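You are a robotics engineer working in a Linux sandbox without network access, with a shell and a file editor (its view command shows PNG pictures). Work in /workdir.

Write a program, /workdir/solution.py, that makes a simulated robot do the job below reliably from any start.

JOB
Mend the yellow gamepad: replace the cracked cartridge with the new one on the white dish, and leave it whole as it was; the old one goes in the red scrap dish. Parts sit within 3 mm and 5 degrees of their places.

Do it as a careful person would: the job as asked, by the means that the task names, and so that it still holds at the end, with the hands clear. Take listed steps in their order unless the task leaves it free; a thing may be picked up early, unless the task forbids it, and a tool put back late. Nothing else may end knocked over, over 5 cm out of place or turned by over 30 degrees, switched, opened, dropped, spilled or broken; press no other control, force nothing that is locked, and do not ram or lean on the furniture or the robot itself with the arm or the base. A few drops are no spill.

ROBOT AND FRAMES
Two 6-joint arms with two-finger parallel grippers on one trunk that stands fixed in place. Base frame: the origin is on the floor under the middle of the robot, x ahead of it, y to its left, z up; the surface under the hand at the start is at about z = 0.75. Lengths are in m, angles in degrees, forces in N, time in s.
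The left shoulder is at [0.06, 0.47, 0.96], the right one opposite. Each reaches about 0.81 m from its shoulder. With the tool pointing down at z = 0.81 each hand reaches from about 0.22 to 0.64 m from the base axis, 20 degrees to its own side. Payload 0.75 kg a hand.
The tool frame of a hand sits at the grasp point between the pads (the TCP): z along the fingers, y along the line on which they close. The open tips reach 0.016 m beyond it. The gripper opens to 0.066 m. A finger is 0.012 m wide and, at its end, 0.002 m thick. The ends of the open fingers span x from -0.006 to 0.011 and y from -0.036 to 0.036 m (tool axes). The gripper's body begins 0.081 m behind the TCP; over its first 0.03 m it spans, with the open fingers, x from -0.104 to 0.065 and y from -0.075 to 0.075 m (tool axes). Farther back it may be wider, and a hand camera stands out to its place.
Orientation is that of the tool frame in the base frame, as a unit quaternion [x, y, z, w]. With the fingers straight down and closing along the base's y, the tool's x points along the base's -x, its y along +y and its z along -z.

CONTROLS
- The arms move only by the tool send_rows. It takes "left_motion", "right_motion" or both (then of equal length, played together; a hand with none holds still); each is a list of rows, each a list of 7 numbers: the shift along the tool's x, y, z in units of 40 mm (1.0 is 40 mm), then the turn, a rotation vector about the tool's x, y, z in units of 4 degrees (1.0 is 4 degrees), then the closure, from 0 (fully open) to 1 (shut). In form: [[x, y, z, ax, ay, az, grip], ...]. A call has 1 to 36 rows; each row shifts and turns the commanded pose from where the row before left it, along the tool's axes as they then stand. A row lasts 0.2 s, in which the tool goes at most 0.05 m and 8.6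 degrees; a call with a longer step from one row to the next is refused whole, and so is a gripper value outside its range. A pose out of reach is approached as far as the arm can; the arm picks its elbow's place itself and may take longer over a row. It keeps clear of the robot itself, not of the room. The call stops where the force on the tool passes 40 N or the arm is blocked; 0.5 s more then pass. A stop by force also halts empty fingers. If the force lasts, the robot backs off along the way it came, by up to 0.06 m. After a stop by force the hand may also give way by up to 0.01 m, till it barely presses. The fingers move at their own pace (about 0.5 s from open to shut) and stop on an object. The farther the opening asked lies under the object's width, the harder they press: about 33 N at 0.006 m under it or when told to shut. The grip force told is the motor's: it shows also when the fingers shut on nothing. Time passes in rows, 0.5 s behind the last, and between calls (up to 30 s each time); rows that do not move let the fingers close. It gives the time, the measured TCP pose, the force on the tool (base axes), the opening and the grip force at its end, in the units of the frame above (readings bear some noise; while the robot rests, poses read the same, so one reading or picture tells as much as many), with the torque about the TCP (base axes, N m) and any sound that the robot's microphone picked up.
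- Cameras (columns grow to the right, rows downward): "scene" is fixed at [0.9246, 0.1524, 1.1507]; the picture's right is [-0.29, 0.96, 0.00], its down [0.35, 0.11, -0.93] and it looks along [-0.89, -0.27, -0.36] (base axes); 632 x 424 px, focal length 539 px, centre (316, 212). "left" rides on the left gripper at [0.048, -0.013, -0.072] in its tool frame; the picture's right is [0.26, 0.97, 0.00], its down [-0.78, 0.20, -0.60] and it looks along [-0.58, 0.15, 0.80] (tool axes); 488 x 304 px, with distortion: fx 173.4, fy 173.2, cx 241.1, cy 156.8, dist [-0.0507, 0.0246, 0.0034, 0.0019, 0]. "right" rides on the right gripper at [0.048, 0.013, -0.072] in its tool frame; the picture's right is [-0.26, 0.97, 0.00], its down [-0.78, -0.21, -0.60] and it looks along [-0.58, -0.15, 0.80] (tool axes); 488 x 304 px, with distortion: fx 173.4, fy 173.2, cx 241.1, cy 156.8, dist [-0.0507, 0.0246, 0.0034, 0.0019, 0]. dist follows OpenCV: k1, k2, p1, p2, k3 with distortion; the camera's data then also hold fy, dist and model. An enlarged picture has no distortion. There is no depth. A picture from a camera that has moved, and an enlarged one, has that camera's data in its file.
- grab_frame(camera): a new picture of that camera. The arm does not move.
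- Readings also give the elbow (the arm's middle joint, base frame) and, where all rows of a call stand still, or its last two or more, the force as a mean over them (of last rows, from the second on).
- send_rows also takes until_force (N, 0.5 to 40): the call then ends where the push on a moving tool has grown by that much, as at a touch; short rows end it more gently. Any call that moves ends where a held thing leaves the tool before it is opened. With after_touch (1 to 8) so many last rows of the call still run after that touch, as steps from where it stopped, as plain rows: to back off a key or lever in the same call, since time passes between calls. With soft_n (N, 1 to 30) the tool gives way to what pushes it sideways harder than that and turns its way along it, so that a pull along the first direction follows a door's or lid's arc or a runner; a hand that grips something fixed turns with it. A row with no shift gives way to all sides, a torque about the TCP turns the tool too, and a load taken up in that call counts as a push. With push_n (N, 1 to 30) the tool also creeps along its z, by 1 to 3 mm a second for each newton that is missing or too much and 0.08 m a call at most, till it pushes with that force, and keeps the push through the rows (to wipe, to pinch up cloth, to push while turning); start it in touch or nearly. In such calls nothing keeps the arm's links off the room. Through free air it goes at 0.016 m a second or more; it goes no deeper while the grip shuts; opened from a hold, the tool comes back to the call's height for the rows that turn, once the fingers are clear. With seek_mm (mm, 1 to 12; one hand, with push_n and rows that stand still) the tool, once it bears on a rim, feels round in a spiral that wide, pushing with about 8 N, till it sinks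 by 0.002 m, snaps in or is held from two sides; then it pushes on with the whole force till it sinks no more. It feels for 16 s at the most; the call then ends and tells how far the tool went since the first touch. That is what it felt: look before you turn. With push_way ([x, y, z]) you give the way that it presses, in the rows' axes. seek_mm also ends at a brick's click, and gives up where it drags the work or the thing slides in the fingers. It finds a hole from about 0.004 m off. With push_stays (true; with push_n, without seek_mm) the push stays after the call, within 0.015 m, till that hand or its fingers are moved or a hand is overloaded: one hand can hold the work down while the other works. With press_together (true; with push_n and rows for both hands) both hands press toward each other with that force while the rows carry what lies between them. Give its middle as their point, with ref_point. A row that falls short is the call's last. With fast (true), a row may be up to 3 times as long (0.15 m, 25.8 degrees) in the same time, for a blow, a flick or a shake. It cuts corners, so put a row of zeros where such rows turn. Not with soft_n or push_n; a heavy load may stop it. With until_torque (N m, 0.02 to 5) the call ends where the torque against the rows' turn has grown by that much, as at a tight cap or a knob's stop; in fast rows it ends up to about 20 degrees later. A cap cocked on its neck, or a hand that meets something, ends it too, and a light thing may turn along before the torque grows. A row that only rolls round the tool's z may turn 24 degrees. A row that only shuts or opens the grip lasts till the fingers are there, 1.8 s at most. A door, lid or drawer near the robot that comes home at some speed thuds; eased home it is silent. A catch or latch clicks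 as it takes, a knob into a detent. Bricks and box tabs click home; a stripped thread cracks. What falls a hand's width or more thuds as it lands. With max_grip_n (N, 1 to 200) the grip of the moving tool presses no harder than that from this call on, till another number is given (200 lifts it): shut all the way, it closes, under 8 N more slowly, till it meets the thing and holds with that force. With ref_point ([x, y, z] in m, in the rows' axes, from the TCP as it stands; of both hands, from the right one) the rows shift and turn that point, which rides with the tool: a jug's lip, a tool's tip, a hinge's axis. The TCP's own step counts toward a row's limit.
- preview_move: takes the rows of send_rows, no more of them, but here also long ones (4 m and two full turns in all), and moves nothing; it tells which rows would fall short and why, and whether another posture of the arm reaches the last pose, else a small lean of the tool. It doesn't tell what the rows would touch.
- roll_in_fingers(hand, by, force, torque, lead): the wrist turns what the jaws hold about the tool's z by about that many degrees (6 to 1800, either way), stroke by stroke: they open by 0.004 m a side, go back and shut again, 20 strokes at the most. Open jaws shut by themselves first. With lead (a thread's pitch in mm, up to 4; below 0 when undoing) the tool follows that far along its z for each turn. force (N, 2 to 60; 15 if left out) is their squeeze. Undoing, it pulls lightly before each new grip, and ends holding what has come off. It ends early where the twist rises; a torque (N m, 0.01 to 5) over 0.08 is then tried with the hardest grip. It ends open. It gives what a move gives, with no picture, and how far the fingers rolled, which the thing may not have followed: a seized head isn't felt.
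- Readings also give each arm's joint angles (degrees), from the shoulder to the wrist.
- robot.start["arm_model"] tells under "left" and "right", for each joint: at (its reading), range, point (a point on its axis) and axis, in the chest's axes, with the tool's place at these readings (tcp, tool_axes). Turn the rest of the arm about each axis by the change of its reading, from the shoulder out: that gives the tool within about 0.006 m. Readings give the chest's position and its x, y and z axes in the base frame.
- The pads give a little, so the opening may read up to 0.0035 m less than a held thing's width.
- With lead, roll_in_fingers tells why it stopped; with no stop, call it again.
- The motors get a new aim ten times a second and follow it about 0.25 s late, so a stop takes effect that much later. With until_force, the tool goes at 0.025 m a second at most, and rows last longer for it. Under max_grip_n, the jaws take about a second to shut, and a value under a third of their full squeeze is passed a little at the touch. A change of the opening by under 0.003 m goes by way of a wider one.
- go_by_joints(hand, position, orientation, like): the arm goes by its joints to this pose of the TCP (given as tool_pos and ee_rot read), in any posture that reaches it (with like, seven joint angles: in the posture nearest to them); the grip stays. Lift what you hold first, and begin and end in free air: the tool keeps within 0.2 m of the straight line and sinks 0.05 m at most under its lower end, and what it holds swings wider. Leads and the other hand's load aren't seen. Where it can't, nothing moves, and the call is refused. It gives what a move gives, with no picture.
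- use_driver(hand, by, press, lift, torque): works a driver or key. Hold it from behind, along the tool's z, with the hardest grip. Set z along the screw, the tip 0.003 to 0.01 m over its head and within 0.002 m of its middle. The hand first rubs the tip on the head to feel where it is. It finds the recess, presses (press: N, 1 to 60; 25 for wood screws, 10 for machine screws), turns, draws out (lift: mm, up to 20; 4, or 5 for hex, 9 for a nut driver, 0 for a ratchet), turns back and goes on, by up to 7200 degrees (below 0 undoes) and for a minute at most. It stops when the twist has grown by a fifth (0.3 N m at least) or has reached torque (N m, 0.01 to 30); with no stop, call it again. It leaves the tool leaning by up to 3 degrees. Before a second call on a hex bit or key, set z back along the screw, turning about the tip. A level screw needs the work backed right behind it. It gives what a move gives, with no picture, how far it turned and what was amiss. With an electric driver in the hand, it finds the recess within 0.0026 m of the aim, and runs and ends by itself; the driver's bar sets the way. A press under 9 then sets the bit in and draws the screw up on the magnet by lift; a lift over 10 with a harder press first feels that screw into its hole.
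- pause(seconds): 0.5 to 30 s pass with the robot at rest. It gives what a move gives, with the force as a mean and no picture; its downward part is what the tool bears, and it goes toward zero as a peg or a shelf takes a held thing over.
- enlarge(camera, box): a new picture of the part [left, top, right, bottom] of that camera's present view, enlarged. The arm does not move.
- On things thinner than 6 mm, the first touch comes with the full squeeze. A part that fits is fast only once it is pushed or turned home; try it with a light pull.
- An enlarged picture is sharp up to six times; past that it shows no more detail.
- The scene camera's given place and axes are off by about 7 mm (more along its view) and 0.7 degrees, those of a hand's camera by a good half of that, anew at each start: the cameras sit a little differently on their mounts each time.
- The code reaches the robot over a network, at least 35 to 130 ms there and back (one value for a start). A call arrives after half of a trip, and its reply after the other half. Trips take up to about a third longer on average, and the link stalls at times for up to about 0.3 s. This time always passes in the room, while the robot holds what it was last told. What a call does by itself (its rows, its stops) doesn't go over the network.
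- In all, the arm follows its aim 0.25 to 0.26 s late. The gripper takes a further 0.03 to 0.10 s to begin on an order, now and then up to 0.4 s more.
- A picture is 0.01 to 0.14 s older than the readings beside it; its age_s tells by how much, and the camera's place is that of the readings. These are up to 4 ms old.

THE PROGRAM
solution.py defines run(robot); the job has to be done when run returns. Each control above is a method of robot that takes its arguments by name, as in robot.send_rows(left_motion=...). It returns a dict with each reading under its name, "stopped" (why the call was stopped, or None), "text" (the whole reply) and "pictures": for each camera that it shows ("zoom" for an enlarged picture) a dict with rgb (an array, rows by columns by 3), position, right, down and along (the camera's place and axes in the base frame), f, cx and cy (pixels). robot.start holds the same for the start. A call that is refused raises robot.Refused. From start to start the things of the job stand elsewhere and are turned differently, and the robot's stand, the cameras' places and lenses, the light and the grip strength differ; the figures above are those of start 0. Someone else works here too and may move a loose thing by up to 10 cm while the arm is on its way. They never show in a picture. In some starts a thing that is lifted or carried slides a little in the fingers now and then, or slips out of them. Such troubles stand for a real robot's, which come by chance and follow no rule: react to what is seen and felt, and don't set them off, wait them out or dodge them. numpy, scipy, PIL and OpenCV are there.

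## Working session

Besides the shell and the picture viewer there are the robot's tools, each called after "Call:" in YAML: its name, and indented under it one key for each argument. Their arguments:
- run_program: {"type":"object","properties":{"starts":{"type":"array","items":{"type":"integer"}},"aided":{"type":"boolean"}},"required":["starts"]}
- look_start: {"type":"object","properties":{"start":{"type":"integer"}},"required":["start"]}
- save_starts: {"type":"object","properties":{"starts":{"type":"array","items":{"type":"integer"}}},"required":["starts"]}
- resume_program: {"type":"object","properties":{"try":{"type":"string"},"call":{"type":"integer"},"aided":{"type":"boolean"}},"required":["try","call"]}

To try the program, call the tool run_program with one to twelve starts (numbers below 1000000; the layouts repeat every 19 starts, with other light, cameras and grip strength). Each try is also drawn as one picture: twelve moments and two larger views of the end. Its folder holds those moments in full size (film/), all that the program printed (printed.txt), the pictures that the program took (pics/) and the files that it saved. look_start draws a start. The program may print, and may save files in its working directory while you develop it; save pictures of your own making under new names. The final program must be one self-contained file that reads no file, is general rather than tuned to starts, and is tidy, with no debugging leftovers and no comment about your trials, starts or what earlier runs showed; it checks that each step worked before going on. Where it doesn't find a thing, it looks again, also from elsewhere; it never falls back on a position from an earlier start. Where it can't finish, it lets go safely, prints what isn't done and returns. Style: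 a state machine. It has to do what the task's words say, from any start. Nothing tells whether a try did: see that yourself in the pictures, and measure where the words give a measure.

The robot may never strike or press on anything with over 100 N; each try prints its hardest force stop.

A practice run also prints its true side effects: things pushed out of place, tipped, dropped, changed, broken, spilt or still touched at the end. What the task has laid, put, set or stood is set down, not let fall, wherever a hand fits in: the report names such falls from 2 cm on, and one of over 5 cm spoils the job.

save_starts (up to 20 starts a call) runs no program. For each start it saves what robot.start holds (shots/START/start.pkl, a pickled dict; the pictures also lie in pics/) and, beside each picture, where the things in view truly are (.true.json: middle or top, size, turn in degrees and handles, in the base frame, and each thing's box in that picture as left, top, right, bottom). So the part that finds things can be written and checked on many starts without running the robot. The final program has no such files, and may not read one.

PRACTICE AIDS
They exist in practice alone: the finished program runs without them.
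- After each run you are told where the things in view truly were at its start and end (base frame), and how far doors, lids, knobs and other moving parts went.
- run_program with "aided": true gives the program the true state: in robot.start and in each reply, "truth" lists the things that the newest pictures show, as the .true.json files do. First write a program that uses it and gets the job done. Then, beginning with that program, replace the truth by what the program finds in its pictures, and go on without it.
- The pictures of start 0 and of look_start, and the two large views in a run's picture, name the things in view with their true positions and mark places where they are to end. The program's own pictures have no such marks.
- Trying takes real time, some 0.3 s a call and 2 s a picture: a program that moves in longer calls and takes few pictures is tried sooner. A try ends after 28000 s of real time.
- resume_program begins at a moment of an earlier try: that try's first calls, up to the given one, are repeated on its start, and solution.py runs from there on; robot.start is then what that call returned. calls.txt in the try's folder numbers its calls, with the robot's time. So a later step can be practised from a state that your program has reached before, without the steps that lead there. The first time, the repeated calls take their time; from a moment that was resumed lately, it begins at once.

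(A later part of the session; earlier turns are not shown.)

```bash
cd /workdir && sed -n 520,700p src/g_job.py; cat src/x_dev.py src/y_drop.py; cat lib.sh mk.sh st.sh
```

```text
            return raised(self.pose_of(part) @ self.grasp, height)

        self.travel(hand, aim(0.055))
        hand.open_to(part.width + 12 * MM)
        self.look(hand, carrier, FAR)
        if self.helper is not None:
            self.hold_pad_down()
        hand.move(aim(0.022))
        self.look(hand, carrier, 2 * NEAR)
        hand.settle(aim(0.018), 2 * MM)
        hand.move(aim(0), 0.04)
        self.look(hand, carrier, NEAR)
        hand.settle(aim(0), 0.9 * MM)
        self.heard.clear()
        hand.open_to(0)
        if abs(hand.gap - part.gap) > 2.5 * MM:
            raise Trouble("the fingers have missed the %s" % part.name)
        start = hand.pose
        if self.helper is not None:
            self.pull(part, start)
        hand.part, hand.hold, hand.hold_seen, self.fumbles = part, inverse(self.grasp), False, 0
        self.now_at(part, Place.HAND)
        hand.move(raised(start, (part.clearance() if on_pad else 4 * MM) + 8 * MM), 0.03, free=False)
        self.look_at_held(hand)
        if on_pad:
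            self.look(hand, self.pad, 2 * NEAR)
        return State.CHOOSE

    def pull(self, part, start):
        """Pulls a snapped part up, harder step by step, till the hand rises."""
        hand = self.hand
        for height in np.arange(3, 25, 3) * MM:
            hand.move(raised(start, height), 0.02, free=False)
            if hand.pose[2, 3] - start[2, 3] > (3 if not self.is_fast(True) else 8) * MM:
                return
        hand.move(start, 0.02, free=False)
        raise Trouble("the %s does not come off" % part.name)

    def lay(self):
        """Sets the held part down on the table or in the scrap dish."""
        hand, part = self.hand, self.part
        tipped, sure = part.tipped, self.fumbles < 2
        if sure and self.bound_for is Place.TABLE and self.is_taken(hand):
            self.fumbles += 1
            return State.CHOOSE
        self.travel(hand, raised(self.target @ inverse(hand.hold), HOVER))
        if self.bound_for is Place.DISH:
            inside = inverse(self.dish.pose) @ self.target
            self.look(hand, self.dish, FAR)
            self.target = self.dish.pose @ inside
            hand.settle(raised(self.target @ inverse(hand.hold), 0.025), 3 * MM)
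        if sure:
            self.look_at_held(hand)
        hand.touch_down(self.target @ inverse(hand.hold))
        landed = hand.pose @ hand.hold
        hand.anchor(landed, raised(landed, (self.target - landed)[2, 3]))
        part.pose = flat_pose(*(hand.pose @ hand.hold)[:3, 3], yaw_of(self.target))
        self.now_at(part, self.bound_for)
        self.let_go(hand, part)
        if tipped:
            self.lose(part, part.pose)
            return State.SURVEY
        self.look(hand, part, 2 * NEAR)
        return State.CHOOSE

    def seat(self):
        """Lowers the held part into its seat and presses it home."""
        hand, part = self.hand, self.part
        seat = inverse(self.pad.pose) @ self.target

        def aim(height):
            return raised(self.pad.pose @ seat, height) @ inverse(hand.hold)

        def measure():
            """The part's offset from its seat."""
            self.look(hand, self.pad, NEAR)
            self.look_at_held(hand)
            return gap_between(self.pad.pose @ seat, hand.pose @ hand.hold)[:3]

        self.travel(hand, aim(part.clearance() + 0.015))
        self.look(hand, self.pad, FAR)
        self.heard.clear()
        aside, tries, force = np.zeros(3), 0, 0
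        for _ in range(36):
            off = measure()
            miss = size_of((off - aside)[:2])
            if off[2] < 3 * MM and (self.is_fast(False) if part.snaps else force or off[2] < 1.5 * MM):
                break
            if off[2] < part.rim - 3.5 * MM and force < 30:
                force += 10
                hand.press(force)
            elif off[2] > part.clearance() + 2 * MM and miss > 2.5 * MM:
                hand.move(aim(part.clearance() + 5 * MM), 0.04)
            elif miss > 0.9 * MM or off[2] > part.rim + 4 * MM or force:
                hand.move(shifted(aim(part.rim + 2 * MM), aside), 0.025, free=not force)
                force = 0
            else:
                hand.move(shifted(aim(min(off[2], part.rim) - 6 * MM), aside), 0.015, free=False)
                aside[:2] = np.random.normal(0, 0.3 * MM * min(tries, 4), 2)
                tries += 1
        else:
            raise Trouble("the %s does not go in" % part.name)
        self.now_at(part, Place.PAD)
        self.let_go(hand, part)
        self.look(hand, self.pad, 2 * NEAR)
        return State.CHOOSE if self.sits_well(hand, part) else State.INSPECT

    def diagnose(self):
        """Tells the cracked cartridge from the sound one by its scorched colour."""
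        view = self.hover_over_pad()
        corners = np.array([(x, y, SOCKET_FLOOR + 14.3) for x in (-9, -8, 8, 9) for y in (-9, -8, 8, 9)])
        redness = {}
        for x in (STICK, -STICK):
            spots = view.pixels(apply(inverse(self.hand.camera) @ self.pad.pose, (corners + (x, 0, 0)) * MM))
            redness[x] = np.median(sampled(view.looks, spots[None])[..., 1])
        if abs(redness[STICK] - redness[-STICK]) < 0.1:
            raise Trouble("the two cartridges look alike")
        self.new.seat = self.old.seated(max(redness, key=redness.get), SOCKET_FLOOR).seat
        self.sound.seated(min(redness, key=redness.get), SOCKET_FLOOR)
        self.diagnosed = True
        self.dress_pad()
        return State.CHOOSE

    def inspect(self):
        """Checks the parts that were put in; if the gamepad is whole, takes the hands away."""
        self.hover_over_pad()
        for part in (self.cover, *self.grips) if self.cover.place is Place.PAD else (self.new,):
            if part.place is Place.PAD and not self.sits_well(self.hand, part):
                self.lose(part, self.pose_of(part))
                raise Trouble("the %s does not sit well" % part.name)
        if self.steps_left():
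            return State.CHOOSE
        self.withdraw_both()
        return State.DONE

    def recover(self):
        """Takes the load off the arms, notes whether a part has slipped out, and rises clear."""
        for hand in self.hands:
            low = hand.pose[2, 3] < TABLE_Z + 0.08
            if low or hand.part:
                hand.relax()
            if hand.part and hand.gap < hand.part.gap - 8 * MM:
                self.lose(hand.part, hand.pose @ hand.hold)
                hand.part = None
            if low and not hand.part and hand.gap > 5 * MM:
                hand.open_to(max(hand.gap, self.part.width + 12 * MM))
            if low:
                hand.move(raised(hand.pose, 0.03), 0.04, free=False)
        return State.SURVEY

    def set_aside(self):
        """Sets down the part that is still held, if any."""
        if self.hand and self.hand.part:
            self.fumbles = 2
            self.choose()
            self.lay()

    def give_up(self):
        """Sets down what is held, takes the hands away and tells what is left to do."""
        for action in (self.recover, self.set_aside, self.withdraw_both):
            try:
                action()
            except (Trouble, self.robot.Refused) as trouble:
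                print("While giving up: %s" % trouble)
        left = ["%s to the %s" % (part.name, place.name.lower()) for part, place in self.steps_left()]
        print("Not done: %s." % ("; ".join(left) or "the last check"))


def run(robot):
    Mender(robot).run()


# ================================================================ dev only
import pickle, time, traceback
np.set_printoptions(precision=1,suppress=True,linewidth=200)
U=np.array([1e3,1e3,1e3,57.3,57.3,57.3]); LOG=[]; FITS=[]; WIDES=[]; CLOCK=[0]; TRUTH={}
def log(*a): LOG.append('%6.1f '%CLOCK[0]+' '.join(str(x) for x in a))
def pack(v): return {k:x for k,x in v.__dict__.items() if k!='looks'}|dict(rgb=cv2.imencode('.jpg',v.rgb.astype(np.uint8),[cv2.IMWRITE_JPEG_QUALITY,98,cv2.IMWRITE_JPEG_SAMPLING_FACTOR,cv2.IMWRITE_JPEG_SAMPLING_FACTOR_444])[1])
def number(v):
    if hasattr(v,'nr'): return v.nr
    v.nr=len(SEEN); SEEN.append(0); return pack(v)
_note=Arm.note
def note(self,reply):
    n=len(self.heard); _note(self,reply); CLOCK[0]=reply['time_s']
    if len(self.heard)>n: log('      HEARD',self.heard[n:])
    if reply.get('stopped'): log('      STOPPED',reply['stopped'],'gap',self.gap)
    for t in reply.get('truth') or []:
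        if 'centre' in t: TRUTH[t['name']]=t
Arm.note=note
_press=Arm.press
def press(self,f):
    p=self.pose; _press(self,f); log('    press moved',gap_between(p,self.pose)*U,'F',self.force)
Arm.press=press
_follow=Arm.follow
def follow(self,poses,speed,free=True):
    p0=self.pose; _follow(self,poses,speed,free)
    log('    %s %s d'%(self.side[0],'go' if free else 'GO'),(poses[-1][:3,3]-p0[:3,3])*1000,'err',(self.pose[:3,3]-poses[-1][:3,3])*1000,'F',self.force,'gap %.1f'%(self.gap*1000),'w%d'%(self.q[4]/DEG))
Arm.follow=follow
_fitted=fitted
def fitted(shots,guess,spread,reach,pivot):
    f=_fitted(shots,guess,spread,reach,pivot); who=traceback.extract_stack(limit=4)
    tag='/'.join(w.name for w in who[:-1])
    FITS.append(dict(tag=tag,t=CLOCK[0],shots=[(number(s[0]),s[1],*[plain(x) for x in s[2:]]) for s in shots],guess=guess,spread=spread,reach=reach,pivot=pivot,pose=f.pose,share=f.share))
    log('    fit#%d %s %s share %.2f n %d'%(len(FITS)-1,tag,shots[0][2][0].material,f.share,f.count),gap_between(guess@pose(pivot),f.pose@pose(pivot))*U)
    return f
SEEN=[]
def plain(x):
    if isinstance(x,Solid): return dict(x.__dict__,kind=type(x).__name__)
    if isinstance(x,(list,tuple)): return [plain(y) for y in x]
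    return x
_lp=Chart.likely_poses
def lp(self,view,camera,ahead,thing,allowed,*a):
    P=_lp(self,view,camera,ahead,thing,allowed,*a); log('    likely',thing.name,[np.r_[p[:2,3]*1000,yaw_of(p)/DEG].round() for p in P])
    if not hasattr(view,'wide'): view.wide=len(WIDES); WIDES.append(dict(view=pack(view),camera=camera,ahead=plain(ahead),t=CLOCK[0]))
    WIDES[view.wide]['camera']=camera
    return P
Chart.likely_poses=lp
_nc=Chart.newcomers
def nc(self,view,camera,ahead,zone):
    looks,seen=self.from_above(view,camera,ahead,TABLE_Z+8*MM); z=(zone>0)&seen
    WIDES.append(dict(view=pack(view),camera=camera,ahead=plain(ahead),t=CLOCK[0],zone=zone,bare=self.bare.copy()))
    r=_nc(self,view,camera,ahead,zone)
    log('  ZONE',r,'seen %.2f'%seen[zone>0].mean(),'light',(np.percentile(looks[z][:,0],[0,10,50])*100) if z.any() else '','pink',(np.percentile(pinkness(looks[z]),[0,10,50])*1000) if z.any() else ''); return r
Chart.newcomers=nc
def wrap(name):
    f=getattr(Mender,name)
    def g(self):
        t0=time.process_time()
        if name!='choose': log(name.upper(),getattr(self.part,'name',''),getattr(self.hand,'side',''))
        try: r=f(self)
        except Exception as e: log('  !!',type(e).__name__,e); raise
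        if name=='choose' and r in (State.TAKE,State.LAY,State.SEAT):
            g_=self.grasp; log('CHOOSE',self.part.name,self.bound_for.name,self.hand.side,'turn %d lean %d'%(yaw_of(g_)/DEG,np.arcsin(g_[2,0])/DEG),'to',self.target[:3,3]*1000,'%d'%(yaw_of(self.target)/DEG),'helper' if self.helper is not None else '','cpu %.1f'%(time.process_time()-t0))
        if name=='survey':
            log('  found',[(t.name,np.r_[t.pose[:2,3]*1000,yaw_of(t.pose)/DEG].round()) for t in self.loose_things()],[round(h.mount_error*1e3,2) for h in self.hands]); CHARTS.append(dict(votes=self.chart.votes,bare=self.chart.bare,tops=self.tops()))
            if STOP_AFTER_SURVEY: return State.DONE
        return r
    setattr(Mender,name,g)
MOST_TROUBLES=4; MOST_STEPS=70; CHARTS=[]; STOP_AFTER_SURVEY=False
for _n in 'survey choose take lay seat diagnose inspect recover'.split(): wrap(_n)
def run(robot):
    try: Mender(robot).run()
    finally:
        open('log.txt','w').write('\n'.join(LOG)+'\n')
        pickle.dump(dict(fits=FITS,wides=[{k:v for k,v in w.items() if k!='keep'} for w in WIDES],charts=CHARTS),open('log.pkl','wb'))
        print('t',CLOCK[0],'cpu %.0f'%time.process_time(),'fits',len(FITS))

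# dev only: open the fingers at random moments of a carry
RNG=None; DROPS=[0]; MOST_TROUBLES=12; MOST_STEPS=130; P_DROP=0.35; MOST_DROPS=3
_travel=Mender.travel
def travel(self,hand,goal):
    global RNG
    if RNG is None: RNG=np.random.default_rng(int(abs(self.robot.start['left_tool_pos'][0])*1e5+abs(self.robot.start['right_tool_pos'][1])*1e8))
    if not hand.part or hand.part.__dict__.get('dropped',0)>DROPS[0]-1>=0 or DROPS[0]>=MOST_DROPS or RNG.random()>P_DROP: return _travel(self,hand,goal)
    def cut(poses,speed,free=True):
        del hand.follow
        f=RNG.random(); hand.follow(poses[:int(f*len(poses))+1],speed,free)
        DROPS[0]+=1; hand.part.dropped=DROPS[0]; p=hand.pose@hand.hold
        hand.open_to(hand.part.width+8*MM); hand.open_to(0)
        log('DROP',hand.part.name,'at %.2f'%f,'in pad frame',(inverse(self.pad.pose)@p)[:3,3]*1000)
        print('drop',hand.part.name,'%.0f'%CLOCK[0],(inverse(self.pad.pose)@p)[:3,3]*1000)
        hand.close_up(p[:3,3]*(1,1,0)+UP*0.77,0.14)
        raise Trouble('dropped')
    hand.follow=cut
    try: _travel(self,hand,goal)
    finally: hand.__dict__.pop('follow',None)
Mender.travel=travel
_nf=Mender.note_found
def nf(self,hand,thing,seen):
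    a=thing.place is Place.LOST; _nf(self,hand,thing,seen)
    if a: log('FOUND',thing.name,thing.place.name,(inverse(self.pad.pose)@seen)[:3,3]*1000,'tilt %.0f'%(np.arccos(seen[2,2])/DEG))
Mender.note_found=nf
#!/bin/bash
./mk.sh src/a_geom.py src/b_arm.py src/c_fit.py src/d_shapes.py src/e_hand.py src/f_plan.py src/g_job.py src/x_dev.py "$@"
#!/bin/bash
# usage: mk.sh part1 part2 ... -> solution.py
cat "$@" > solution.py
python -m py_compile solution.py && wc -l solution.py
#!/bin/bash
for r in "$@"; do echo "== $r"; grep -E '^ *[0-9.]+ (DROP|FOUND|CHOOSE|SURVEY|RECOVER|INSPECT|DIAGNOSE|  !!)' runs/$r/log.txt | sed -e 's/  */ /g' -e 's/thumb //' -e 's/cpu.*//' -e 's/CHOOSE //' -e 's/\[ /[/' | awk '{k=$2 $3 $4; if (k!=p || $2=="!!") print; p=k}' | head -${N:-30}; done
```

```bash
cd /workdir && cat src/a_geom.py src/b_arm.py
```

```text
"""Mends the yellow gamepad: grips and cover off, cracked cartridge to the scrap dish, new one in, all snapped back.

The arms' readings are too rough for this, so every grasp and every fit is steered by the hand cameras: the parts'
shapes are laid on the edges in enlarged pictures. Poses are 4 x 4 matrices; a hand's pose is that of the point
between its fingertips, and a thing's pose that of the middle of its foot.
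"""
from enum import Enum, auto

import cv2
import numpy as np
from scipy import ndimage
from scipy.interpolate import CubicSpline

MM = 0.001
DEG = np.pi / 180
UP = np.array([0.0, 0.0, 1.0])
TABLE_Z = 0.75


class Trouble(Exception):
    """A step did not work out."""


class Moved(Trouble):
    """A thing was found again, but elsewhere."""


# ---------------------------------------------------------------- geometry

def unit(v):
    v = np.asarray(v, float)
    return v / np.maximum(np.linalg.norm(v, axis=-1, keepdims=True), 1e-12)


def rotation(vector):
    return cv2.Rodrigues(np.asarray(vector, float))[0]


def turn_of(matrix):
    """Rotation vector of a rotation matrix, exact also for tiny angles."""
    m = matrix[:3, :3]
    v = np.array([m[2, 1] - m[1, 2], m[0, 2] - m[2, 0], m[1, 0] - m[0, 1]]) / 2
    sine, cosine = np.linalg.norm(v), (np.trace(m) - 1) / 2
    if sine < 1e-4:
        return v if cosine > 0 else cv2.Rodrigues(np.ascontiguousarray(m))[0].ravel()
    return v * np.arctan2(sine, cosine) / sine


def pose(position=(0, 0, 0), matrix=None):
    t = np.eye(4)
    t[:3, 3] = position
    if matrix is not None:
        t[:3, :3] = matrix
    return t


ON_TABLE = pose(UP * TABLE_Z)


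def flat_pose(x, y, z, yaw):
    return pose((x, y, z), rotation([0, 0, yaw]))


def inverse(t):
    return pose(-t[:3, :3].T @ t[:3, 3], t[:3, :3].T)


def apply(t, points):
    return np.asarray(points, float) @ t[:3, :3].T + t[:3, 3]


def apply_all(poses, points):
    """The points as each of many poses places them."""
    return np.einsum("...ij,pj->...pi", poses[..., :3, :3], points) + poses[..., None, :3, 3]


def shifted(t, shift):
    return pose(t[:3, 3] + shift, t[:3, :3])


def gap_between(a, b):
    """Shift and turn (base axes) that take pose a to pose b."""
    return np.r_[b[:3, 3] - a[:3, 3], turn_of(b[:3, :3] @ a[:3, :3].T)]


def stepped(t, step):
    return pose(t[:3, 3] + step[:3], rotation(step[3:]) @ t[:3, :3])


def raised(t, height):
    return shifted(t, UP * height)


def yaw_of(t):
    return np.arctan2(t[..., 1, 0], t[..., 0, 0])


def tilt_of(t):
    return np.arccos(np.clip(t[2, 2], -1, 1))


def is_tipped(t):
    return tilt_of(t) > 35 * DEG


def size_of(vectors):
    return np.linalg.norm(vectors, axis=-1)


def wrapped(angle, period=2 * np.pi):
    return (angle + period / 2) % period - period / 2


def flat_match(points, marks):
    """The level shift and turn that lay points best on marks."""
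    points, marks = (np.asarray(p)[:, 0] + 1j * np.asarray(p)[:, 1] for p in (points, marks))
    yaw = np.angle(np.vdot(points - points.mean(), marks - marks.mean()))
    shift = marks.mean() - points.mean() * np.exp(1j * yaw)
    return flat_pose(shift.real, shift.imag, 0, yaw)


def from_quaternion(q):
    q = unit(q) * (1 if q[3] >= 0 else -1)
    return rotation(unit(q[:3]) * 2 * np.arctan2(np.linalg.norm(q[:3]), q[3]))


def to_quaternion(t):
    v = turn_of(t)
    angle = np.linalg.norm(v)
    return [*(unit(v) * np.sin(angle / 2)), np.cos(angle / 2)]


def tool_axes(heading, lean):
    """Tool pointing down, its x toward the heading, the wrist leaning away from the heading."""
    return rotation([0, 0, heading]) @ rotation([0, -lean, 0]) @ np.diag([1.0, -1.0, -1.0])


# ---------------------------------------------------------------- arms

TIP = np.array([2.5, 0.0, 16.0]) * MM      # the point between the fingertips, in the tool frame
FULL_GAP = 0.066


class Chain:
    """Kinematics of one arm, in the base frame."""

    JOINTS = [0, 1, 3, 4, 5, 6]

    def __init__(self, model, chest):
        self.zero = np.radians(model["at"])[self.JOINTS]
        self.limits = np.radians(model["range"])[self.JOINTS]
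        self.points = np.array(model["point"])[self.JOINTS] + chest
        self.axes = unit(np.array(model["axis"])[self.JOINTS])
        u, _, vt = np.linalg.svd(np.array(model["tool_axes"]).T)
        self.tip = pose(np.array(model["tcp"]) + chest, u @ vt) @ pose(TIP)
        self.shoulder = self.points[1]
        self.wrist = apply(inverse(self.tip), self.points[4])

    def forward(self, q):
        """The hand's pose and the Jacobian."""
        t, points, axes = np.eye(4), [], []
        for point, axis, angle in zip(self.points, self.axes, q - self.zero):
            points.append(apply(t, point))
            axes.append(t[:3, :3] @ axis)
            r = rotation(axis * angle)
            t = t @ pose(point - r @ point, r)
        t = t @ self.tip
        return t, np.c_[np.cross(axes, t[:3, 3] - np.array(points)), axes].T

    def solve(self, goal, q):
        """Joint angles for a pose, found from a posture near it, or None."""
        q = np.array(q)
        for _ in range(30):
            t, jacobian = self.forward(q)
            error = gap_between(t, goal)
            if np.abs(error).max() < 1e-5:
                return q
            step = np.linalg.solve(jacobian.T @ jacobian + 1e-6 * np.eye(6), jacobian.T @ error)
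            q += step * min(1.0, 0.4 / np.abs(step).max())
        return None

    def posture(self, goal, margin=0.0):
        """Joint angles for a pose with the elbow up and the wrist unflipped, or None."""
        wrist, known = self.stretch(goal), self.stretch(self.tip)
        if size_of(wrist) > 0.595:
            return None
        q = self.zero.copy()
        swing = wrapped(np.arctan2(wrist[1], wrist[0]) - np.arctan2(known[1], known[0]))
        q[0] += swing * self.axes[0, 2]
        q[5] += wrapped(yaw_of(goal) - yaw_of(self.tip) - swing) * np.sign(self.axes[5, 2])
        q = self.solve(goal, q)
        if q is None:
            return None
        q[5] = wrapped(q[5])
        return q if q[4] > 0.2 and self.allows(q, margin) else None

    def allows(self, q, margin=0.0):
        return bool(np.all((q >= self.limits[:, 0] + margin) & (q <= self.limits[:, 1] - margin)))

    def stretch(self, poses):
        """The way from the shoulder to the wrist."""
        return poses[..., :3, :3] @ self.wrist + poses[..., :3, 3] - self.shoulder


class Arm:
    """Moves one arm, leading each joint by its sag and its friction; twist and offset correct its readings."""

    SCATTER = np.radians([0.08, 0.1, 0.12, 0.2, 0.2, 0.2])
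    STIFFNESS = np.array([240, 240, 180, 85, 85, 40])
    ROW_TURNS = np.array([0.07, 0.07, 0.07, 0.12, 0.1, 0.13])

    def __init__(self, robot, side, heard):
        self.robot, self.side, self.heard = robot, side, heard
        self.chain = Chain(robot.start["arm_model"][side], np.array(robot.start["chest position"]))
        self.sag = np.radians([0, -1.0, -0.2, 0, -0.15, 0])
        self.friction = np.radians([0.2, 0.7, 0.48, 0.22, 0.3, 0.27])
        self.doubt = np.array([np.diag([0.6 * f, 0.3 * f]) ** 2 for f in self.friction])
        self.closure = 0.0
        self.forget()
        self.note(robot.start)
        self.command, self.aligned = self.slack(), False

    @property
    def pose(self):
        return self.corrected(self.reading)

    def corrected(self, t):
        return pose(t[:3, 3] + self.offset, self.twist @ t[:3, :3])

    def as_read(self, t):
        return pose(t[:3, 3] - self.offset, self.twist.T @ t[:3, :3])

    def forget(self):
        self.twist, self.offset = np.eye(3), np.zeros(3)

    def anchor(self, seen, known):
        """Corrects the readings so that a thing seen at one pose comes out at the other."""
        true = known @ inverse(seen) @ self.pose
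        self.twist, self.offset = true[:3, :3] @ self.reading[:3, :3].T, true[:3, 3] - self.reading[:3, 3]

    def slack(self):
        """The command under which the arm stays where it is and presses on nothing."""
        return self.chain.forward(self.q + self.sag)[0]

    def note(self, reply):
        """Takes the readings and the sounds of a reply."""
        side = self.side
        read = pose(reply[side + "_tool_pos"], from_quaternion(np.array(reply[side + "_ee_rot"]))) @ pose(TIP)
        told = np.radians(reply[side + "_joint angles"])[Chain.JOINTS]
        t, jacobian = self.chain.forward(told)
        scatter = np.repeat([0.04 * MM, 8e-4], 3)
        rows = np.r_[jacobian / scatter[:, None], np.eye(6) / 5e-4]
        self.q = told + np.linalg.lstsq(rows, np.r_[gap_between(t, read) / scatter, np.zeros(6)], rcond=None)[0]
        self.reading = self.chain.forward(self.q)[0]
        self.gap = reply[side + "_finger_gap"]
        self.force = np.array(reply[side + "_contact_force"])
        self.heard += [line[7:] for line in reply["text"].split("\n") if line.startswith("heard: ")]

    def send(self, commands):
        """Plays commanded poses, one a row."""
        rows = []
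        for goal in commands:
            way = gap_between(self.command, goal)
            count = int(max(size_of(way[:3]) / 0.045, size_of(way[3:]) / 0.145)) + 1
            for part in [stepped(self.command, way * (k + 1) / count) for k in range(count)]:
                step = pose(TIP) @ inverse(self.command) @ part @ pose(-TIP)
                rows.append([*(step[:3, 3] / 0.04), *(turn_of(step) / (4 * DEG)), self.closure])
                self.command = part
        for first in range(0, len(rows), 36):
            reply = self.robot.send_rows(**{self.side + "_motion": np.array(rows[first:first + 36]).tolist()})
            self.note(reply)
            if reply["stopped"]:
                self.command, self.aligned = self.slack(), False
                raise Trouble("the %s arm stopped: %s" % (self.side, reply["stopped"]))

    def align(self):
        """Makes the commanded pose known exactly, as it is not at first and after a stop; for free air."""
        goal = self.slack()
        tool = goal @ pose(-TIP)
        self.note(self.robot.go_by_joints(hand=self.side, position=tool[:3, 3].tolist(),
                                          orientation=[float(v) for v in to_quaternion(tool)]))
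        self.command, self.aligned = goal, True

    def relax(self):
        self.send([self.slack()])

    def press(self, force):
        """Bears straight down with about this force, each joint led by as much as it gives."""
        torques = -force * self.chain.forward(self.q)[1][2]
        lead = torques / self.STIFFNESS + self.friction * np.tanh(torques / 0.5)
        self.send([self.chain.forward(self.q + self.sag + lead * part)[0] for part in np.linspace(0.2, 1, 6)])

    def open_to(self, gap):
        self.closure = float(np.clip(1 - gap / FULL_GAP, 0, 1))
        self.send([self.command])

    def follow(self, poses, speed, free=True):
        """Passes through poses, each joint led by its friction; at the end the lead is taken off."""
        path, times = [self.q], [0.0]
        for last, goal in zip([self.pose, *poses], poses):
            q = self.chain.solve(self.as_read(goal), path[-1])
            if q is None or not self.chain.allows(q):
                raise Trouble("a pose is out of the %s arm's reach" % self.side)
            rows = max(size_of(goal[:3, 3] - last[:3, 3]) / (0.2 * speed), *(np.abs(q - path[-1]) / self.ROW_TURNS))
            path.append(q)
            times.append(times[-1] + rows + 1e-6)
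        ticks = np.linspace(0, times[-1], int(times[-1]) + 2)
        path = np.array([np.interp(ticks, times, joint) for joint in np.transpose(path)]).T
        sense = np.clip(np.diff(path, axis=0) / (0.02 * DEG), -1, 1)
        aims = [path[0] + sense[0] * self.friction, *(path[1:] + sense * self.friction)]
        self.send([self.chain.forward(q + self.sag)[0] for q in [*aims, aims[-1], path[-1]]])
        if free:
            self.learn(path, sense[-1])

    def move(self, goal, speed=0.06, free=True):
        """Goes straight to a pose nearby."""
        way = gap_between(self.pose, goal)
        count = int(size_of(way[:3]) / 0.008) + 1
        self.follow([stepped(self.pose, way * (k + 1) / count) for k in range(count)], speed, free)

    def settle(self, goal, tolerance):
        """Goes to a pose again and again, till it is there."""
        for attempt in range(9):
            if np.abs(gap_between(self.pose, goal)[:3]).max() < tolerance + attempt * 0.15 * MM:
                return
            self.move(goal, 0.05)
        raise Trouble("the %s arm does not get to its place" % self.side)

    def touch_down(self, goal):
        """Sinks step by step till it bears on something, which is to be at about this pose."""
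        self.move(raised(goal, 9 * MM), 0.04)
        idle = self.force[2]
        for height in np.arange(3, -19, -3) * MM:
            self.move(raised(goal, height), 0.02, free=False)
            lag, push = self.pose[2, 3] - goal[2, 3] - height, self.force[2] - idle
            if lag > 4 * MM or (lag > 1.5 * MM and push > 3):
                break
        else:
            raise Trouble("the %s hand finds nothing to bear on" % self.side)
        if self.pose[2, 3] - goal[2, 3] > 10 * MM:
            raise Trouble("something is in the %s hand's way" % self.side)

    def route(self, goal):
        """Poses on the way to a far goal: the tip goes straight, and the hand turns as when all joints turn evenly."""
        q = self.chain.posture(self.as_read(goal))
        if q is None:
            raise Trouble("a pose is out of the %s arm's reach" % self.side)
        count = int(max(size_of(goal[:3, 3] - self.pose[:3, 3]) / 0.008, np.abs(q - self.q).max() / 0.06)) + 2
        poses = np.array([self.corrected(self.chain.forward(p)[0]) for p in np.linspace(self.q, q, count)])
        poses[:, :3, 3] = np.linspace(self.pose[:3, 3], goal[:3, 3], count)
        return poses

    def learn(self, path, sense):
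        """Improves sag and friction by where a move through free air came to rest."""
        drift = 0.4 * size_of((path[-1] - path[0])[:3]) * self.friction
        self.doubt[:, 0, 0] += drift ** 2 + (0.01 * DEG) ** 2
        for j, short in enumerate(path[-1] - self.q):
            if abs(sense[j]) == 1:
                row = np.array([1, sense[j]])
                variance = row @ self.doubt[j] @ row + self.SCATTER[j] ** 2
                gain, short = self.doubt[j] @ row / variance, np.clip(short, *np.array([-4, 4]) * np.sqrt(variance))
                self.doubt[j] -= np.outer(gain, row @ self.doubt[j])
                self.sag[j] += gain[0] * short
                self.friction[j] = max(self.friction[j] + gain[1] * short, 0.0)
```

```bash
cd /workdir && cat src/c_fit.py src/d_shapes.py src/f_plan.py
```

```text
# ---------------------------------------------------------------- fitting shapes to pictures

# What a material looks like: log brightness, red against green, yellow against blue.
LOOKS = {
    "table": (5.7, 0.13, 0.11), "yellow": (5.6, 0.14, 0.39), "grey": (4.9, 0.00, -0.01),
    "black": (4.3, 0.04, 0.06), "teal": (5.0, -0.35, -0.13), "brown": (5.0, 0.14, 0.26),
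    "metal": (5.6, 0.04, 0.07), "red": (5.0, 0.60, 0.33), "white": (6.0, 0.03, 0.06),
    "shade": (4.9, 0.14, 0.39), "steel": (5.3, 0.04, 0.05),
}
LOOK_SCATTER = np.array([0.30, 0.035, 0.035])


def looks_of(rgb):
    red, green, blue = np.moveaxis(np.asarray(rgb, np.float32), -1, 0)
    total = red + green + blue + 8
    return np.stack([np.log(total), (red - green) / total, (red + green - 2 * blue) / (2 * total)], -1)


class View:
    """A picture without distortion, and where its camera is told to be."""

    def __init__(self, picture):
        self.rgb = np.asarray(picture["rgb"], np.float32)
        self.f, self.centre = picture["f"], np.array([picture["cx"], picture["cy"]])
        u, _, vt = np.linalg.svd(np.c_[picture["right"], picture["down"], picture["along"]])
        self.told = pose(picture["position"], u @ vt)
        self.size = np.array(self.rgb.shape[1::-1])
        if "dist" in picture:
            lens = np.array([[self.f, 0, self.centre[0]], [0, picture["fy"], self.centre[1]], [0, 0, 1]])
            plain = np.array([[self.f, 0, self.centre[0]], [0, self.f, self.centre[1]], [0, 0, 1]])
            self.rgb = cv2.undistort(self.rgb, lens, np.array(picture["dist"], float), None, plain)
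        self.looks = looks_of(cv2.GaussianBlur(self.rgb, (0, 0), 0.8))

    def pixels(self, points):
        """Where points in the camera's frame show."""
        return self.centre + self.f * points[..., :2] / np.maximum(points[..., 2:], 0.005)

    def rays(self, pixels):
        flat = (np.asarray(pixels, float) - self.centre) / self.f
        return np.concatenate([flat, np.ones_like(flat[..., :1])], -1)

    def holds(self, pixels, margin=0):
        return ((pixels >= margin) & (pixels <= self.size - 1 - margin)).all(-1)


def sampled(image, pixels):
    pixels = np.asarray(pixels, np.float32)
    return cv2.remap(image, pixels[..., 0], pixels[..., 1], cv2.INTER_LINEAR, borderMode=cv2.BORDER_REPLICATE)


class Solid:
    """A convex piece of one material; trust says how much its outline counts in a fit."""

    def __init__(self, material, points, trust=1.0):
        self.material, self.points, self.trust = material, np.asarray(points) * MM, trust

    def outline(self, t):
        """Its outline's corners, in its own frame, for a pose t in the camera's frame."""
        seen = apply(t, self.points)
        flat = seen[:, :2] / np.maximum(seen[:, 2:], 0.005)
        return self.points[cv2.convexHull(np.float32(flat * 1000), returnPoints=False).ravel()]


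class Pillow(Solid):
    """A slab whose edges are rounded, given by the middle line of the upper rounding."""

    def __init__(self, material, line, low, high, radius, trust):
        super().__init__(material, np.c_[line, np.full(len(line), high)], trust)
        self.drop, self.radius = (high - low) * MM, radius * MM
        self.along = unit(np.roll(self.points, -1, 0) - np.roll(self.points, 1, 0))

    def outline(self, t):
        eye = inverse(t)[:3, 3]
        outward = np.cross(self.along, UP)
        centres = self.points - np.outer(((eye - self.points) * outward).sum(1) > 0, UP * self.drop)
        normals = unit(np.cross(self.along, eye - centres))
        return centres + self.radius * unit(np.cross(self.along, eye - centres - self.radius * normals))


class Edges:
    """Points on the visible outlines of one body, with the change of look expected across each."""

    def __init__(self, view, solids, t, behind=(), ahead=(), spacing=5.0):
        order = [(s, u) for group, u in (*behind, (solids, t), *ahead) for s in group]
        first = sum(len(group) for group, _ in behind)
        labels = np.zeros(view.size[::-1], np.uint8)
        rims = []
        for k, (solid, u) in enumerate(order):
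            rims.append(solid.outline(u))
            corners = np.int32(np.clip(view.pixels(apply(u, rims[-1])), -3e4, 3e4) * 16)
            cv2.fillPoly(labels, [corners], k + 1, shift=4)
            if k >= first + len(solids):
                cv2.polylines(labels, [corners], True, k + 1, 5, shift=4)
        looks = np.array([LOOKS["table"]] + [LOOKS[solid.material] for solid, _ in order])
        parts = []
        for k in range(first, first + len(solids)):
            solid, rim = order[k][0], np.r_[rims[k], rims[k][:1]]
            corners = view.pixels(apply(t, rim))
            run = np.r_[0, np.cumsum(np.linalg.norm(np.diff(corners, axis=0), axis=1))]
            if not solid.trust or not 12 < run[-1] < 2e4:
                continue
            at = np.linspace(0, run[-1], int(max(10, run[-1] / spacing)), endpoint=False)
            scaled = np.c_[rim, np.ones(len(rim))] / np.maximum(apply(t, rim)[:, 2:], 0.005)
            spots = (np.stack([np.interp((at + d) % run[-1], run, c) for c in scaled.T], 1) for d in (0, -1.5, 1.5))
            points, before, after = (spot[:, :3] / spot[:, 3:] for spot in spots)
            pixels = view.pixels(apply(t, points))
            along = view.pixels(apply(t, after)) - view.pixels(apply(t, before))
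            normals = unit(along)[:, ::-1] * (1, -1) * np.sign(cv2.contourArea(np.float32(corners), True))
            probes = np.rint(pixels[:, None] + np.array([-1.8, 1.8, 3.5])[:, None] * normals[:, None]).astype(int)
            probes = np.clip(probes, 0, view.size - 1)
            inner, outer, farther = labels[probes[..., 1], probes[..., 0]].T
            change = looks[k + 1] - looks[outer]
            keep = view.holds(pixels, 4) & (inner == k + 1) & (outer <= k) & (farther == outer)
            keep &= np.abs(change).any(1) & (np.linalg.norm(along, axis=1) > 2.6)
            parts.append([a[keep] for a in (points, pixels, normals, change, np.full(len(at), solid.trust),
                                            np.full(len(at), k - first), np.arange(len(at)))])
        if not parts:
            parts = [[np.zeros((0, n)) for n in (3, 2, 2, 3)] + [np.zeros(0, int)] * 3]
        self.points, self.pixels, self.normals, change, self.trust, self.solid, self.rank = map(np.concatenate, zip(*parts))
        self.filter = change / LOOK_SCATTER ** 2 / np.sum((change / LOOK_SCATTER) ** 2, 1, keepdims=True)
        self.view = view

    def response(self, reach):
        """How much of the expected change shows at each step along the normals."""
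        steps = np.arange(-reach - 2, reach + 2.1, 0.5)
        spots = self.pixels[:, None] + steps[:, None] * self.normals[:, None]
        looks = sampled(self.view.looks, spots)
        change = looks[:, :-8] - looks[:, 8:]
        share = np.einsum("nsk,nk->ns", change, self.filter)
        return steps[4:-4], np.minimum(share, 1.0 + 0.1 * share)

    def search(self, reach):
        """Offsets of the edges found along the normals, and which were found."""
        steps, share = self.response(reach)
        best = np.argmax(share * (1 - 0.3 * (steps / (reach + 1)) ** 2), 1)
        strength, offset = share[np.arange(len(best)), best], steps[best]
        near = np.arange(-3.5, 3.6, 0.5)
        along = self.normals[:, ::-1] * (1, -1)
        for _ in range(2):
            spots = self.pixels[:, None] + (offset[:, None] + near)[..., None] * self.normals[:, None]
            colours = sum(sampled(self.view.rgb, spots + d * along[:, None]) for d in (-1.2, 0, 1.2))
            across = colours[:, :3].mean(1) - colours[:, -3:].mean(1)
            slope = np.maximum(np.einsum("nsk,nk->ns", colours[:, :-2] - colours[:, 2:], across), 0) ** 2 + 1e-9
            offset = offset + (slope * near[1:-1]).sum(1) / slope.sum(1)
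        return offset, (strength > 0.3) & (np.abs(offset) < reach + 1)

    def best_shift(self, reach):
        """The shift in the picture that lays the outlines best on edges."""
        stride = max(2, reach // 14)
        grid = np.arange(-reach, reach + 1, stride)
        shifts = np.stack(np.meshgrid(grid, grid), -1).reshape(-1, 2)
        some = slice(None, None, max(1, len(self.pixels) // 160))
        looks = cv2.GaussianBlur(self.view.looks, (0, 0), stride * 0.6)
        spots = self.pixels[some, None] + shifts
        side = (1.5 + stride) * self.normals[some, None]
        share = np.einsum("nsk,nk->ns", sampled(looks, spots - side) - sampled(looks, spots + side), self.filter[some])
        score = np.sqrt(self.trust[some]) @ np.clip(share, -0.3, 0.8)
        return shifts[np.argmax(score * (1 - 0.15 * (shifts ** 2).sum(1) / reach ** 2))]


class Fit:
    """The pose of a body that lays its outlines on the edges in one or more views.

    Each shot is (view, the camera's pose, solids, bodies behind, bodies ahead); all poses are in one frame.
    The guess counts by its spread: three shifts and three turns about the pivot. Reach is how far off it may be;
    share tells how much of the outlines was found.
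    """

    def __init__(self, shots, guess, spread, reach, pivot, start=None):
        self.shots, self.pivot = shots, np.asarray(pivot, float)
        self.prior = np.diag(1 / np.asarray(spread, float) ** 2)
        self.guess = guess @ pose(self.pivot)
        self.pose = guess if start is None else start
        view, camera = shots[0][:2]
        depth = apply(inverse(camera) @ self.pose, self.pivot)[2]
        self.scale = depth / view.f
        span = int(reach / self.scale)
        if span > 6:
            edges = self.edges(shots[0])
            if len(edges.points):
                shift = np.r_[edges.best_shift(span) * self.scale, 0]
                self.pose = shifted(self.pose, camera[:3, :3] @ shift)
        for pixels in ([min(12, span)] if span > 6 else []) + [6, 4, 3, 2]:
            self.refine(pixels)

    def edges(self, shot):
        view, camera, solids, behind, ahead = shot
        back = inverse(camera)
        return Edges(view, solids, back @ self.pose, *([(s, back @ t) for s, t in bodies] for bodies in (behind, ahead)))

    def refine(self, reach):
        sets = []
        for shot in self.shots:
            edges = self.edges(shot)
            if len(edges.points):
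                offset, found = edges.search(reach)
                sets.append((edges, shot[1], edges.pixels + offset[:, None] * edges.normals, found))
        self.sets, self.share, self.count, self.variance = sets, 0.0, 0, np.linalg.inv(self.prior)
        if not sets:
            return
        trust = np.concatenate([edges.trust for edges, *_ in sets])
        found = np.concatenate([s[3] for s in sets])
        for width in (reach * 0.6, reach * 0.4, max(0.6, reach * 0.25)):
            middle = self.pose @ pose(self.pivot)
            rows, errors = [], []
            for edges, camera, marks, _ in sets:
                points = apply(self.pose, edges.points)
                seen = apply(inverse(camera), points)
                errors.append(((marks - edges.view.pixels(seen)) * edges.normals).sum(1))
                slope = np.c_[edges.normals, -(edges.normals * seen[:, :2]).sum(1) / seen[:, 2]]
                slope = (slope * edges.view.f / seen[:, 2:]) @ camera[:3, :3].T
                rows.append(np.c_[slope, np.cross(points - middle[:3, 3], slope)])
            rows, errors = np.concatenate(rows), np.concatenate(errors)
            weights = found * trust / (1 + (errors / width) ** 2) / 1.5 ** 2
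            self.variance = np.linalg.inv((rows.T * weights) @ rows + self.prior)
            step = self.variance @ (rows.T @ (weights * errors) + self.prior @ gap_between(middle, self.guess))
            self.pose = stepped(middle, step) @ pose(-self.pivot)
        self.errors = errors - rows @ step
        self.good = found & (np.abs(self.errors) < 1.5)
        self.solid = np.concatenate([edges.solid for edges, *_ in sets])
        self.count = int(self.good.sum())
        self.share = float(trust @ self.good / trust.sum())


def fitted(shots, guess, spread, reach, pivot):
    """The best of a wide search and of narrower ones from where it ended."""
    fit = Fit(shots, guess, spread, reach, pivot)
    for again in (reach / 2, 2 * MM):
        if again > 3 * MM and fit.share > 0.8:
            continue
        other = Fit(shots, guess, spread, again, pivot, fit.pose)
        fit = other if other.share >= fit.share - 0.03 else fit
    return fit


# ---------------------------------------------------------------- shapes (mm)

STICK = 22.0           # either stick's distance from the gamepad's middle
SOCKET_FLOOR, PAD_TOP, GRIP_FOOT, SHAFT_TOP = 19.5, 26.5, 37.5, 47.5
DISH_FLOOR = 4.0
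PAD_HALF = [[0, -23.9], [14, -23.8], [26.7, -24.8], [33.4, -28.5], [37.8, -38.1], [44.1, -48.9], [56, -53.4],
            [69.4, -49.5], [76.3, -36.1], [74.9, -20], [72, 0], [69.1, 18], [64.7, 30.8], [55.6, 37], [42, 39.4],
            [20, 39.9], [0, 39.8]]


def ring(x, y, z, radius, count=28):
    angles = np.linspace(0, 2 * np.pi, count, endpoint=False)
    return np.c_[x + radius * np.cos(angles), y + radius * np.sin(angles), np.full(count, z)]


def oblong(x, y, z, half_x, half_y, radius):
    angles = np.linspace(0, np.pi / 2, 6)
    corner = np.c_[half_x - radius + radius * np.cos(angles), half_y - radius + radius * np.sin(angles)]
    flat = np.r_[corner, corner[::-1] * (-1, 1), -corner, corner[::-1] * (1, -1)]
    return np.c_[flat + (x, y), np.full(len(flat), z)]


def prism(material, shape, low, high, trust=1.0):
    return Solid(material, np.r_[shape + (0, 0, low), shape + (0, 0, high)], trust)


def moved(solids, x, z):
    return [Solid(s.material, s.points / MM + (x, 0, z), s.trust) for s in solids]


def finger_solids(gap):
    tip = np.array([[-4.96, -0.06, 0], [4.96, -0.06, 0], [4.96, 1.69, 0], [-4.96, 1.69, 0]])
    root = np.array([[-14.5, 2.59, -26], [11, 2.59, -26], [9.96, 13.45, -26], [-12.5, 13.45, -26]])
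    wedge = np.r_[tip, tip + (root - tip) * 76 / 26]
    knee = np.array([[18, 4, -53], [18, 22, -53], [32, 5, -62], [32, 26, -62], [32, 7, -78], [32, 30, -78],
                     [-25, 8, -78], [-25, 30, -78]])
    return [Solid("black", (points + (0, gap / MM / 2, 0)) * (1, side, 1), trust)
            for side in (1, -1) for points, trust in ((wedge, 1), (knee, 0))]


def hand_points(gap):
    """Points (m) on the fingers, their rail and the housings at both sides: what may run into things."""
    fingers = [(x, side * (gap / MM / 2 + y), z) for side in (1, -1)
               for half, y, z in ((5, 2, 0), (13, 13, -26), (21, 24, -53), (30, 30, -78)) for x in (-half, half)]
    rail = [(x, y, -97) for x in (-38, 38) for y in (-75, -50, 0, 50, 75)]
    housings = [(x, y, z) for x, z in ((-106, -97), (-106, -130), (-75, -97), (63, -90)) for y in (-30, 0, 30)]
    return np.array(fingers + rail + housings) * MM


def pad_outline(count=160):
    half = np.array(PAD_HALF)
    full = np.r_[half, half[-2::-1] * (-1, 1)]
    run = np.r_[0, np.cumsum(size_of(np.diff(full, axis=0)))]
    curve, at = CubicSpline(run, full, bc_type="periodic"), np.linspace(0, run[-1], count, endpoint=False)
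    return curve(at), unit(curve(at, 1))[:, ::-1] * (1, -1)


def shell_solids():
    """The gamepad's shell and buttons: origin on the table between the sticks, x toward the four buttons."""
    outline, outward = pad_outline()
    solids = [Pillow("yellow", outline - 7.84 * outward, 12.3, PAD_TOP - 7.84, 7.84, 0.3)]
    solids += [prism("black", oblong(-51.18, 22.03, 0, *half, 0.5), PAD_TOP, 29.4)
               for half in ((8.88, 2.9), (2.9, 8.88))]
    solids += [prism("grey", ring(51.18 + x, 21.55 + y, 0, 3.63), PAD_TOP, 28.8)
               for x, y in ((7.51, 0), (-7.51, 0), (0, 7.51), (0, -7.51))]
    return solids + [prism("black", oblong(x, 27.76, 0, 3.22, 1.64, 1.3), PAD_TOP, 27.1) for x in (16.05, -16.05)]


def socket_solids():
    """An empty socket with its contacts; origin in the middle of its floor."""
    return [prism("shade", oblong(0, 0, 0, 11.3, 11.3, 0.1), 7.0, 7.0)] + [
        prism("yellow", ring(x, y, 0, 1.36), 0, 0) for x in (-5, 0, 5) for y in (-5, 0, 5)]


def cartridge_solids(material, sunk=0.0):
    square = oblong(0, 0, 0, 11.03, 11.03, 1.5)
    return [prism(material, square, sunk, 14.3, 0.2), prism(material, square, 13.3, 14.3),
            prism("steel", ring(0, 0, 0, 7.47), 14.95, 15.25), prism("black", ring(0, 0, 0, 5.47), 15.25, 15.25),
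            prism("steel", ring(0, 0, 0, 2.18), 16.2, 27.5, 0), prism("metal", ring(0, 0, 0, 2.18), 26.5, 27.5, 0.5)]


def cover_solids(hole_trust):
    side = oblong(0, 0, 0, 38.05, 14.93, 5.85)
    top = np.r_[side + (0, 0, 9.3), side + (0, 0, 10.3), oblong(0, 0, 10.85, 37.5, 14.39, 5.3)]
    return [prism("grey", side, 0, 9.8, 0.2), Solid("grey", top)] + [
        prism("black", ring(x, 0, 0, 6.39), 10.85, 10.85, hole_trust) for x in (-STICK, STICK)]


def grip_solids():
    foot = (0, 10.5), (1.1, 10.4), (2.9, 7.8), (4.5, 4.9)
    stem = (4.5, 4.9), (10.1, 4.9)
    cap = (10.1, 4.9), (12.6, 9.72), (16.4, 9.72), (16.8, 9.36)
    return [Solid("black", np.concatenate([ring(0, 0, z, radius) for z, radius in profile]), trust)
            for profile, trust in ((foot, 1), (stem, 0.5), (cap, 1))]


def dish_solids():
    wall = oblong(0, 0, 0, 37.5, 32.5, 9)
    return [Solid("red", np.r_[oblong(0, 0, 0, 34.5, 29.5, 6), wall + (0, 0, 4), wall + (0, 0, 15.5)])]


# ---------------------------------------------------------------- things

class Place(Enum):
    PAD = auto()
    TABLE = auto()
    DISH = auto()
    HAND = auto()
    ASTRAY = auto()      # seen lying aslant, or on something where it may not stay
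    LOST = auto()        # slipped from the fingers, moved or badly seated: it may lie anywhere, in any way


class Thing:
    """Something that stands on the table. Period is the turn after which it looks the same; 0 if it is round."""

    def __init__(self, name, solids, colour, outline, height, middle, period, span):
        self.name, self.solids, self.colour, self.period = name, solids, colour, period
        self.outline = np.c_[outline[:, :2], np.zeros(len(outline))] * MM
        self.height, self.middle, self.span = height * MM, UP * middle * MM, span * MM
        self.pose, self.place = None, Place.TABLE

    @property
    def astray(self):
        return self.place in (Place.ASTRAY, Place.LOST)

    @property
    def tipped(self):
        """Whether it lies on its side or its head, or did so when it was taken."""
        return self.pose is not None and is_tipped(self.pose)


class Part(Thing):
    """A thing that the fingers take by its width, their tips so far over its foot.

    Its seat is its pose in the gamepad's frame; off centre, it stays at about the rim's height over the seat.
    """

    def __init__(self, name, shape, width, gap, hold, rim, snaps):
        super().__init__(name, *shape)
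        self.width, self.gap, self.hold, self.rim = np.array([width, gap, hold, rim]) * MM
        self.snaps, self.seat = snaps, None
        self.corners = np.r_[self.outline, self.outline + UP * (self.hold + 7 * MM)]

    def seated(self, x, z):
        self.seat, self.place = pose((x * MM, 0, z * MM)), Place.PAD
        return self

    def clearance(self):
        """The height over its seat from which on it is clear of the sticks' shafts."""
        return SHAFT_TOP * MM - self.seat[2, 3]

    def fallen_toward(self):
        """The level direction toward which a tipped part has fallen."""
        return unit((self.pose[:3, 2] + 0.3 * self.pose[:3, 0]) * (1, 1, 0))

    def grasp(self, turn, lean):
        """The hand's pose in the part's frame; a tipped part is taken along the axis of its tilt."""
        if not self.tipped:
            return pose(UP * (self.hold + 5 * MM * abs(np.sin(lean))), tool_axes(turn, lean))
        x, y, _ = -self.fallen_toward()
        spot = *apply(self.pose, UP * 12 * MM)[:2], apply(self.pose, self.corners)[:, 2].min() + 6.5 * MM
        return inverse(self.pose) @ pose(spot, tool_axes(np.arctan2(y, x) + turn, lean * np.cos(turn)))

    def stance(self, yaw):
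        """How to set it down: upright, or if it is tipped, raised so far that it then falls a quarter turn back."""
        if not self.tipped:
            return flat_pose(0, 0, 0, yaw)
        raising = rotation(np.cross(self.fallen_toward(), UP) * min(tilt_of(self.pose), 65 * DEG))
        stance = pose(matrix=raising @ self.pose[:3, :3])
        return raised(stance, -apply(stance, self.corners)[:, 2].min())

    def tipped_poses(self, t):
        """The poses that it may have if it has tipped over where an upright pose is supposed."""
        falls = [(heading, 90) for heading in range(0, 360, 45) if self.period < np.pi] + [(0, 180)] * (not self.period)
        turns = [rotation(UP * heading * DEG) @ rotation([0, tilt * DEG, 0]) for heading, tilt in falls]
        return [t @ pose(self.middle, turn) @ pose(-self.middle) for turn in turns]


def new_pad():
    return Thing("gamepad", shell_solids(), "yellow", pad_outline(40)[0], 30, 30, 2 * np.pi, 180)


def new_dish():
    return Thing("scrap dish", dish_solids(), "red", oblong(0, 0, 0, 37.5, 32.5, 9), 16, 10, np.pi, 150)


def new_grip():
    shape = grip_solids(), "black", ring(0, 0, 0, 10.5, 12), 17, 10, 0, 65
    return Part("thumb grip", shape, 21, 17.8, 9.3, 10, True)


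def new_cover():
    shape = cover_solids(1), "grey", oblong(0, 0, 0, 38, 15, 6), 11, 10, np.pi, 120
    return Part("cover", shape, 30, 28.9, 2.8, 7.5, True)


def new_cartridge(name, colour):
    shape = cartridge_solids(colour), colour, oblong(0, 0, 0, 11, 11, 1.5), 28, 12, np.pi / 2, 70
    return Part(name, shape, 22, 20.7, 9.3, 7.5, False)


# ---------------------------------------------------------------- choosing hands and grasps

LEANS = np.radians([20, 28, 35, 10, 0, -15])


def strain(hand, poses, points, chart, tops, spare=0.0):
    """How awkward poses are for a hand: far off, near the end of its roll, or with its points close to things."""
    wrist = hand.chain.stretch(poses)
    stretch = size_of(wrist)
    roll = np.abs(wrapped(yaw_of(poses) - np.arctan2(wrist[..., 1], wrist[..., 0])))
    points = apply_all(poses, points)
    overlap = np.maximum(chart.at(tops, points) + 6 * MM - points[..., 2], 0)
    cost = (np.maximum(stretch - 0.53, 0) / 0.02) ** 2 + (np.maximum(25 * DEG - roll, 0) / (8 * DEG)) ** 2
    cost += np.minimum(overlap / (4 * MM), 6).sum(-1)
    return np.where((stretch < 0.592 - spare) & (roll > 5 * DEG + 10 * spare), cost, np.inf)


def posture_cost(hand, goal):
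    """What speaks against the arm's posture at a pose and just over it: out of reach, or its wrist nearly straight."""
    postures = [hand.chain.posture(hand.as_read(raised(goal, height)), 4 * DEG) for height in (0, 0.06)]
    if any(q is None for q in postures):
        return np.inf
    return (max(30 * DEG - min(q[4] for q in postures), 0) / (5 * DEG)) ** 2


def cheapest(options):
    """Of options (cost, choice, [(hand, pose), ...]), the least cost with the postures counted in, and its choice."""
    least, best = np.inf, None
    for cost, choice, stops in sorted(options, key=lambda option: option[0])[:300]:
        if cost >= least:
            break
        cost += sum(posture_cost(hand, goal) for hand, goal in stops)
        if cost < least:
            least, best = cost, choice
    return least, best


def turns_of(part):
    """The turns at which a part can be grasped."""
    return np.arange(0, 2 * np.pi - DEG, part.period or 15 * DEG)


def parking_poses(part, stance, near, chart, room):
    """Poses on bare table for a part in this stance, and what speaks against each."""
    cells = np.argwhere(room[::8, ::8] > 25 * MM) * 8
    turns = np.radians([0, 30, -30, 60, -60, 90, -90, 135, -135, 180])
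    poses = np.array([flat_pose(0, 0, TABLE_Z, turn) @ stance for turn in turns])[None].repeat(len(cells), 0)
    poses[..., :2, 3] = chart.places[cells[:, 0], cells[:, 1]][:, None]
    margin = chart.at(room, apply_all(poses, part.outline)).min(-1)
    costs = size_of(poses[..., :2, 3] - near[:2]) / 0.06 + np.abs(turns) / (60 * DEG)
    costs += (np.maximum(40 * MM - margin, 0) / (8 * MM)) ** 2
    keep = (margin > 17 * MM) & (size_of(poses[..., :2, 3] - near[:2]) < 0.35)
    return poses[keep], costs[keep]
```

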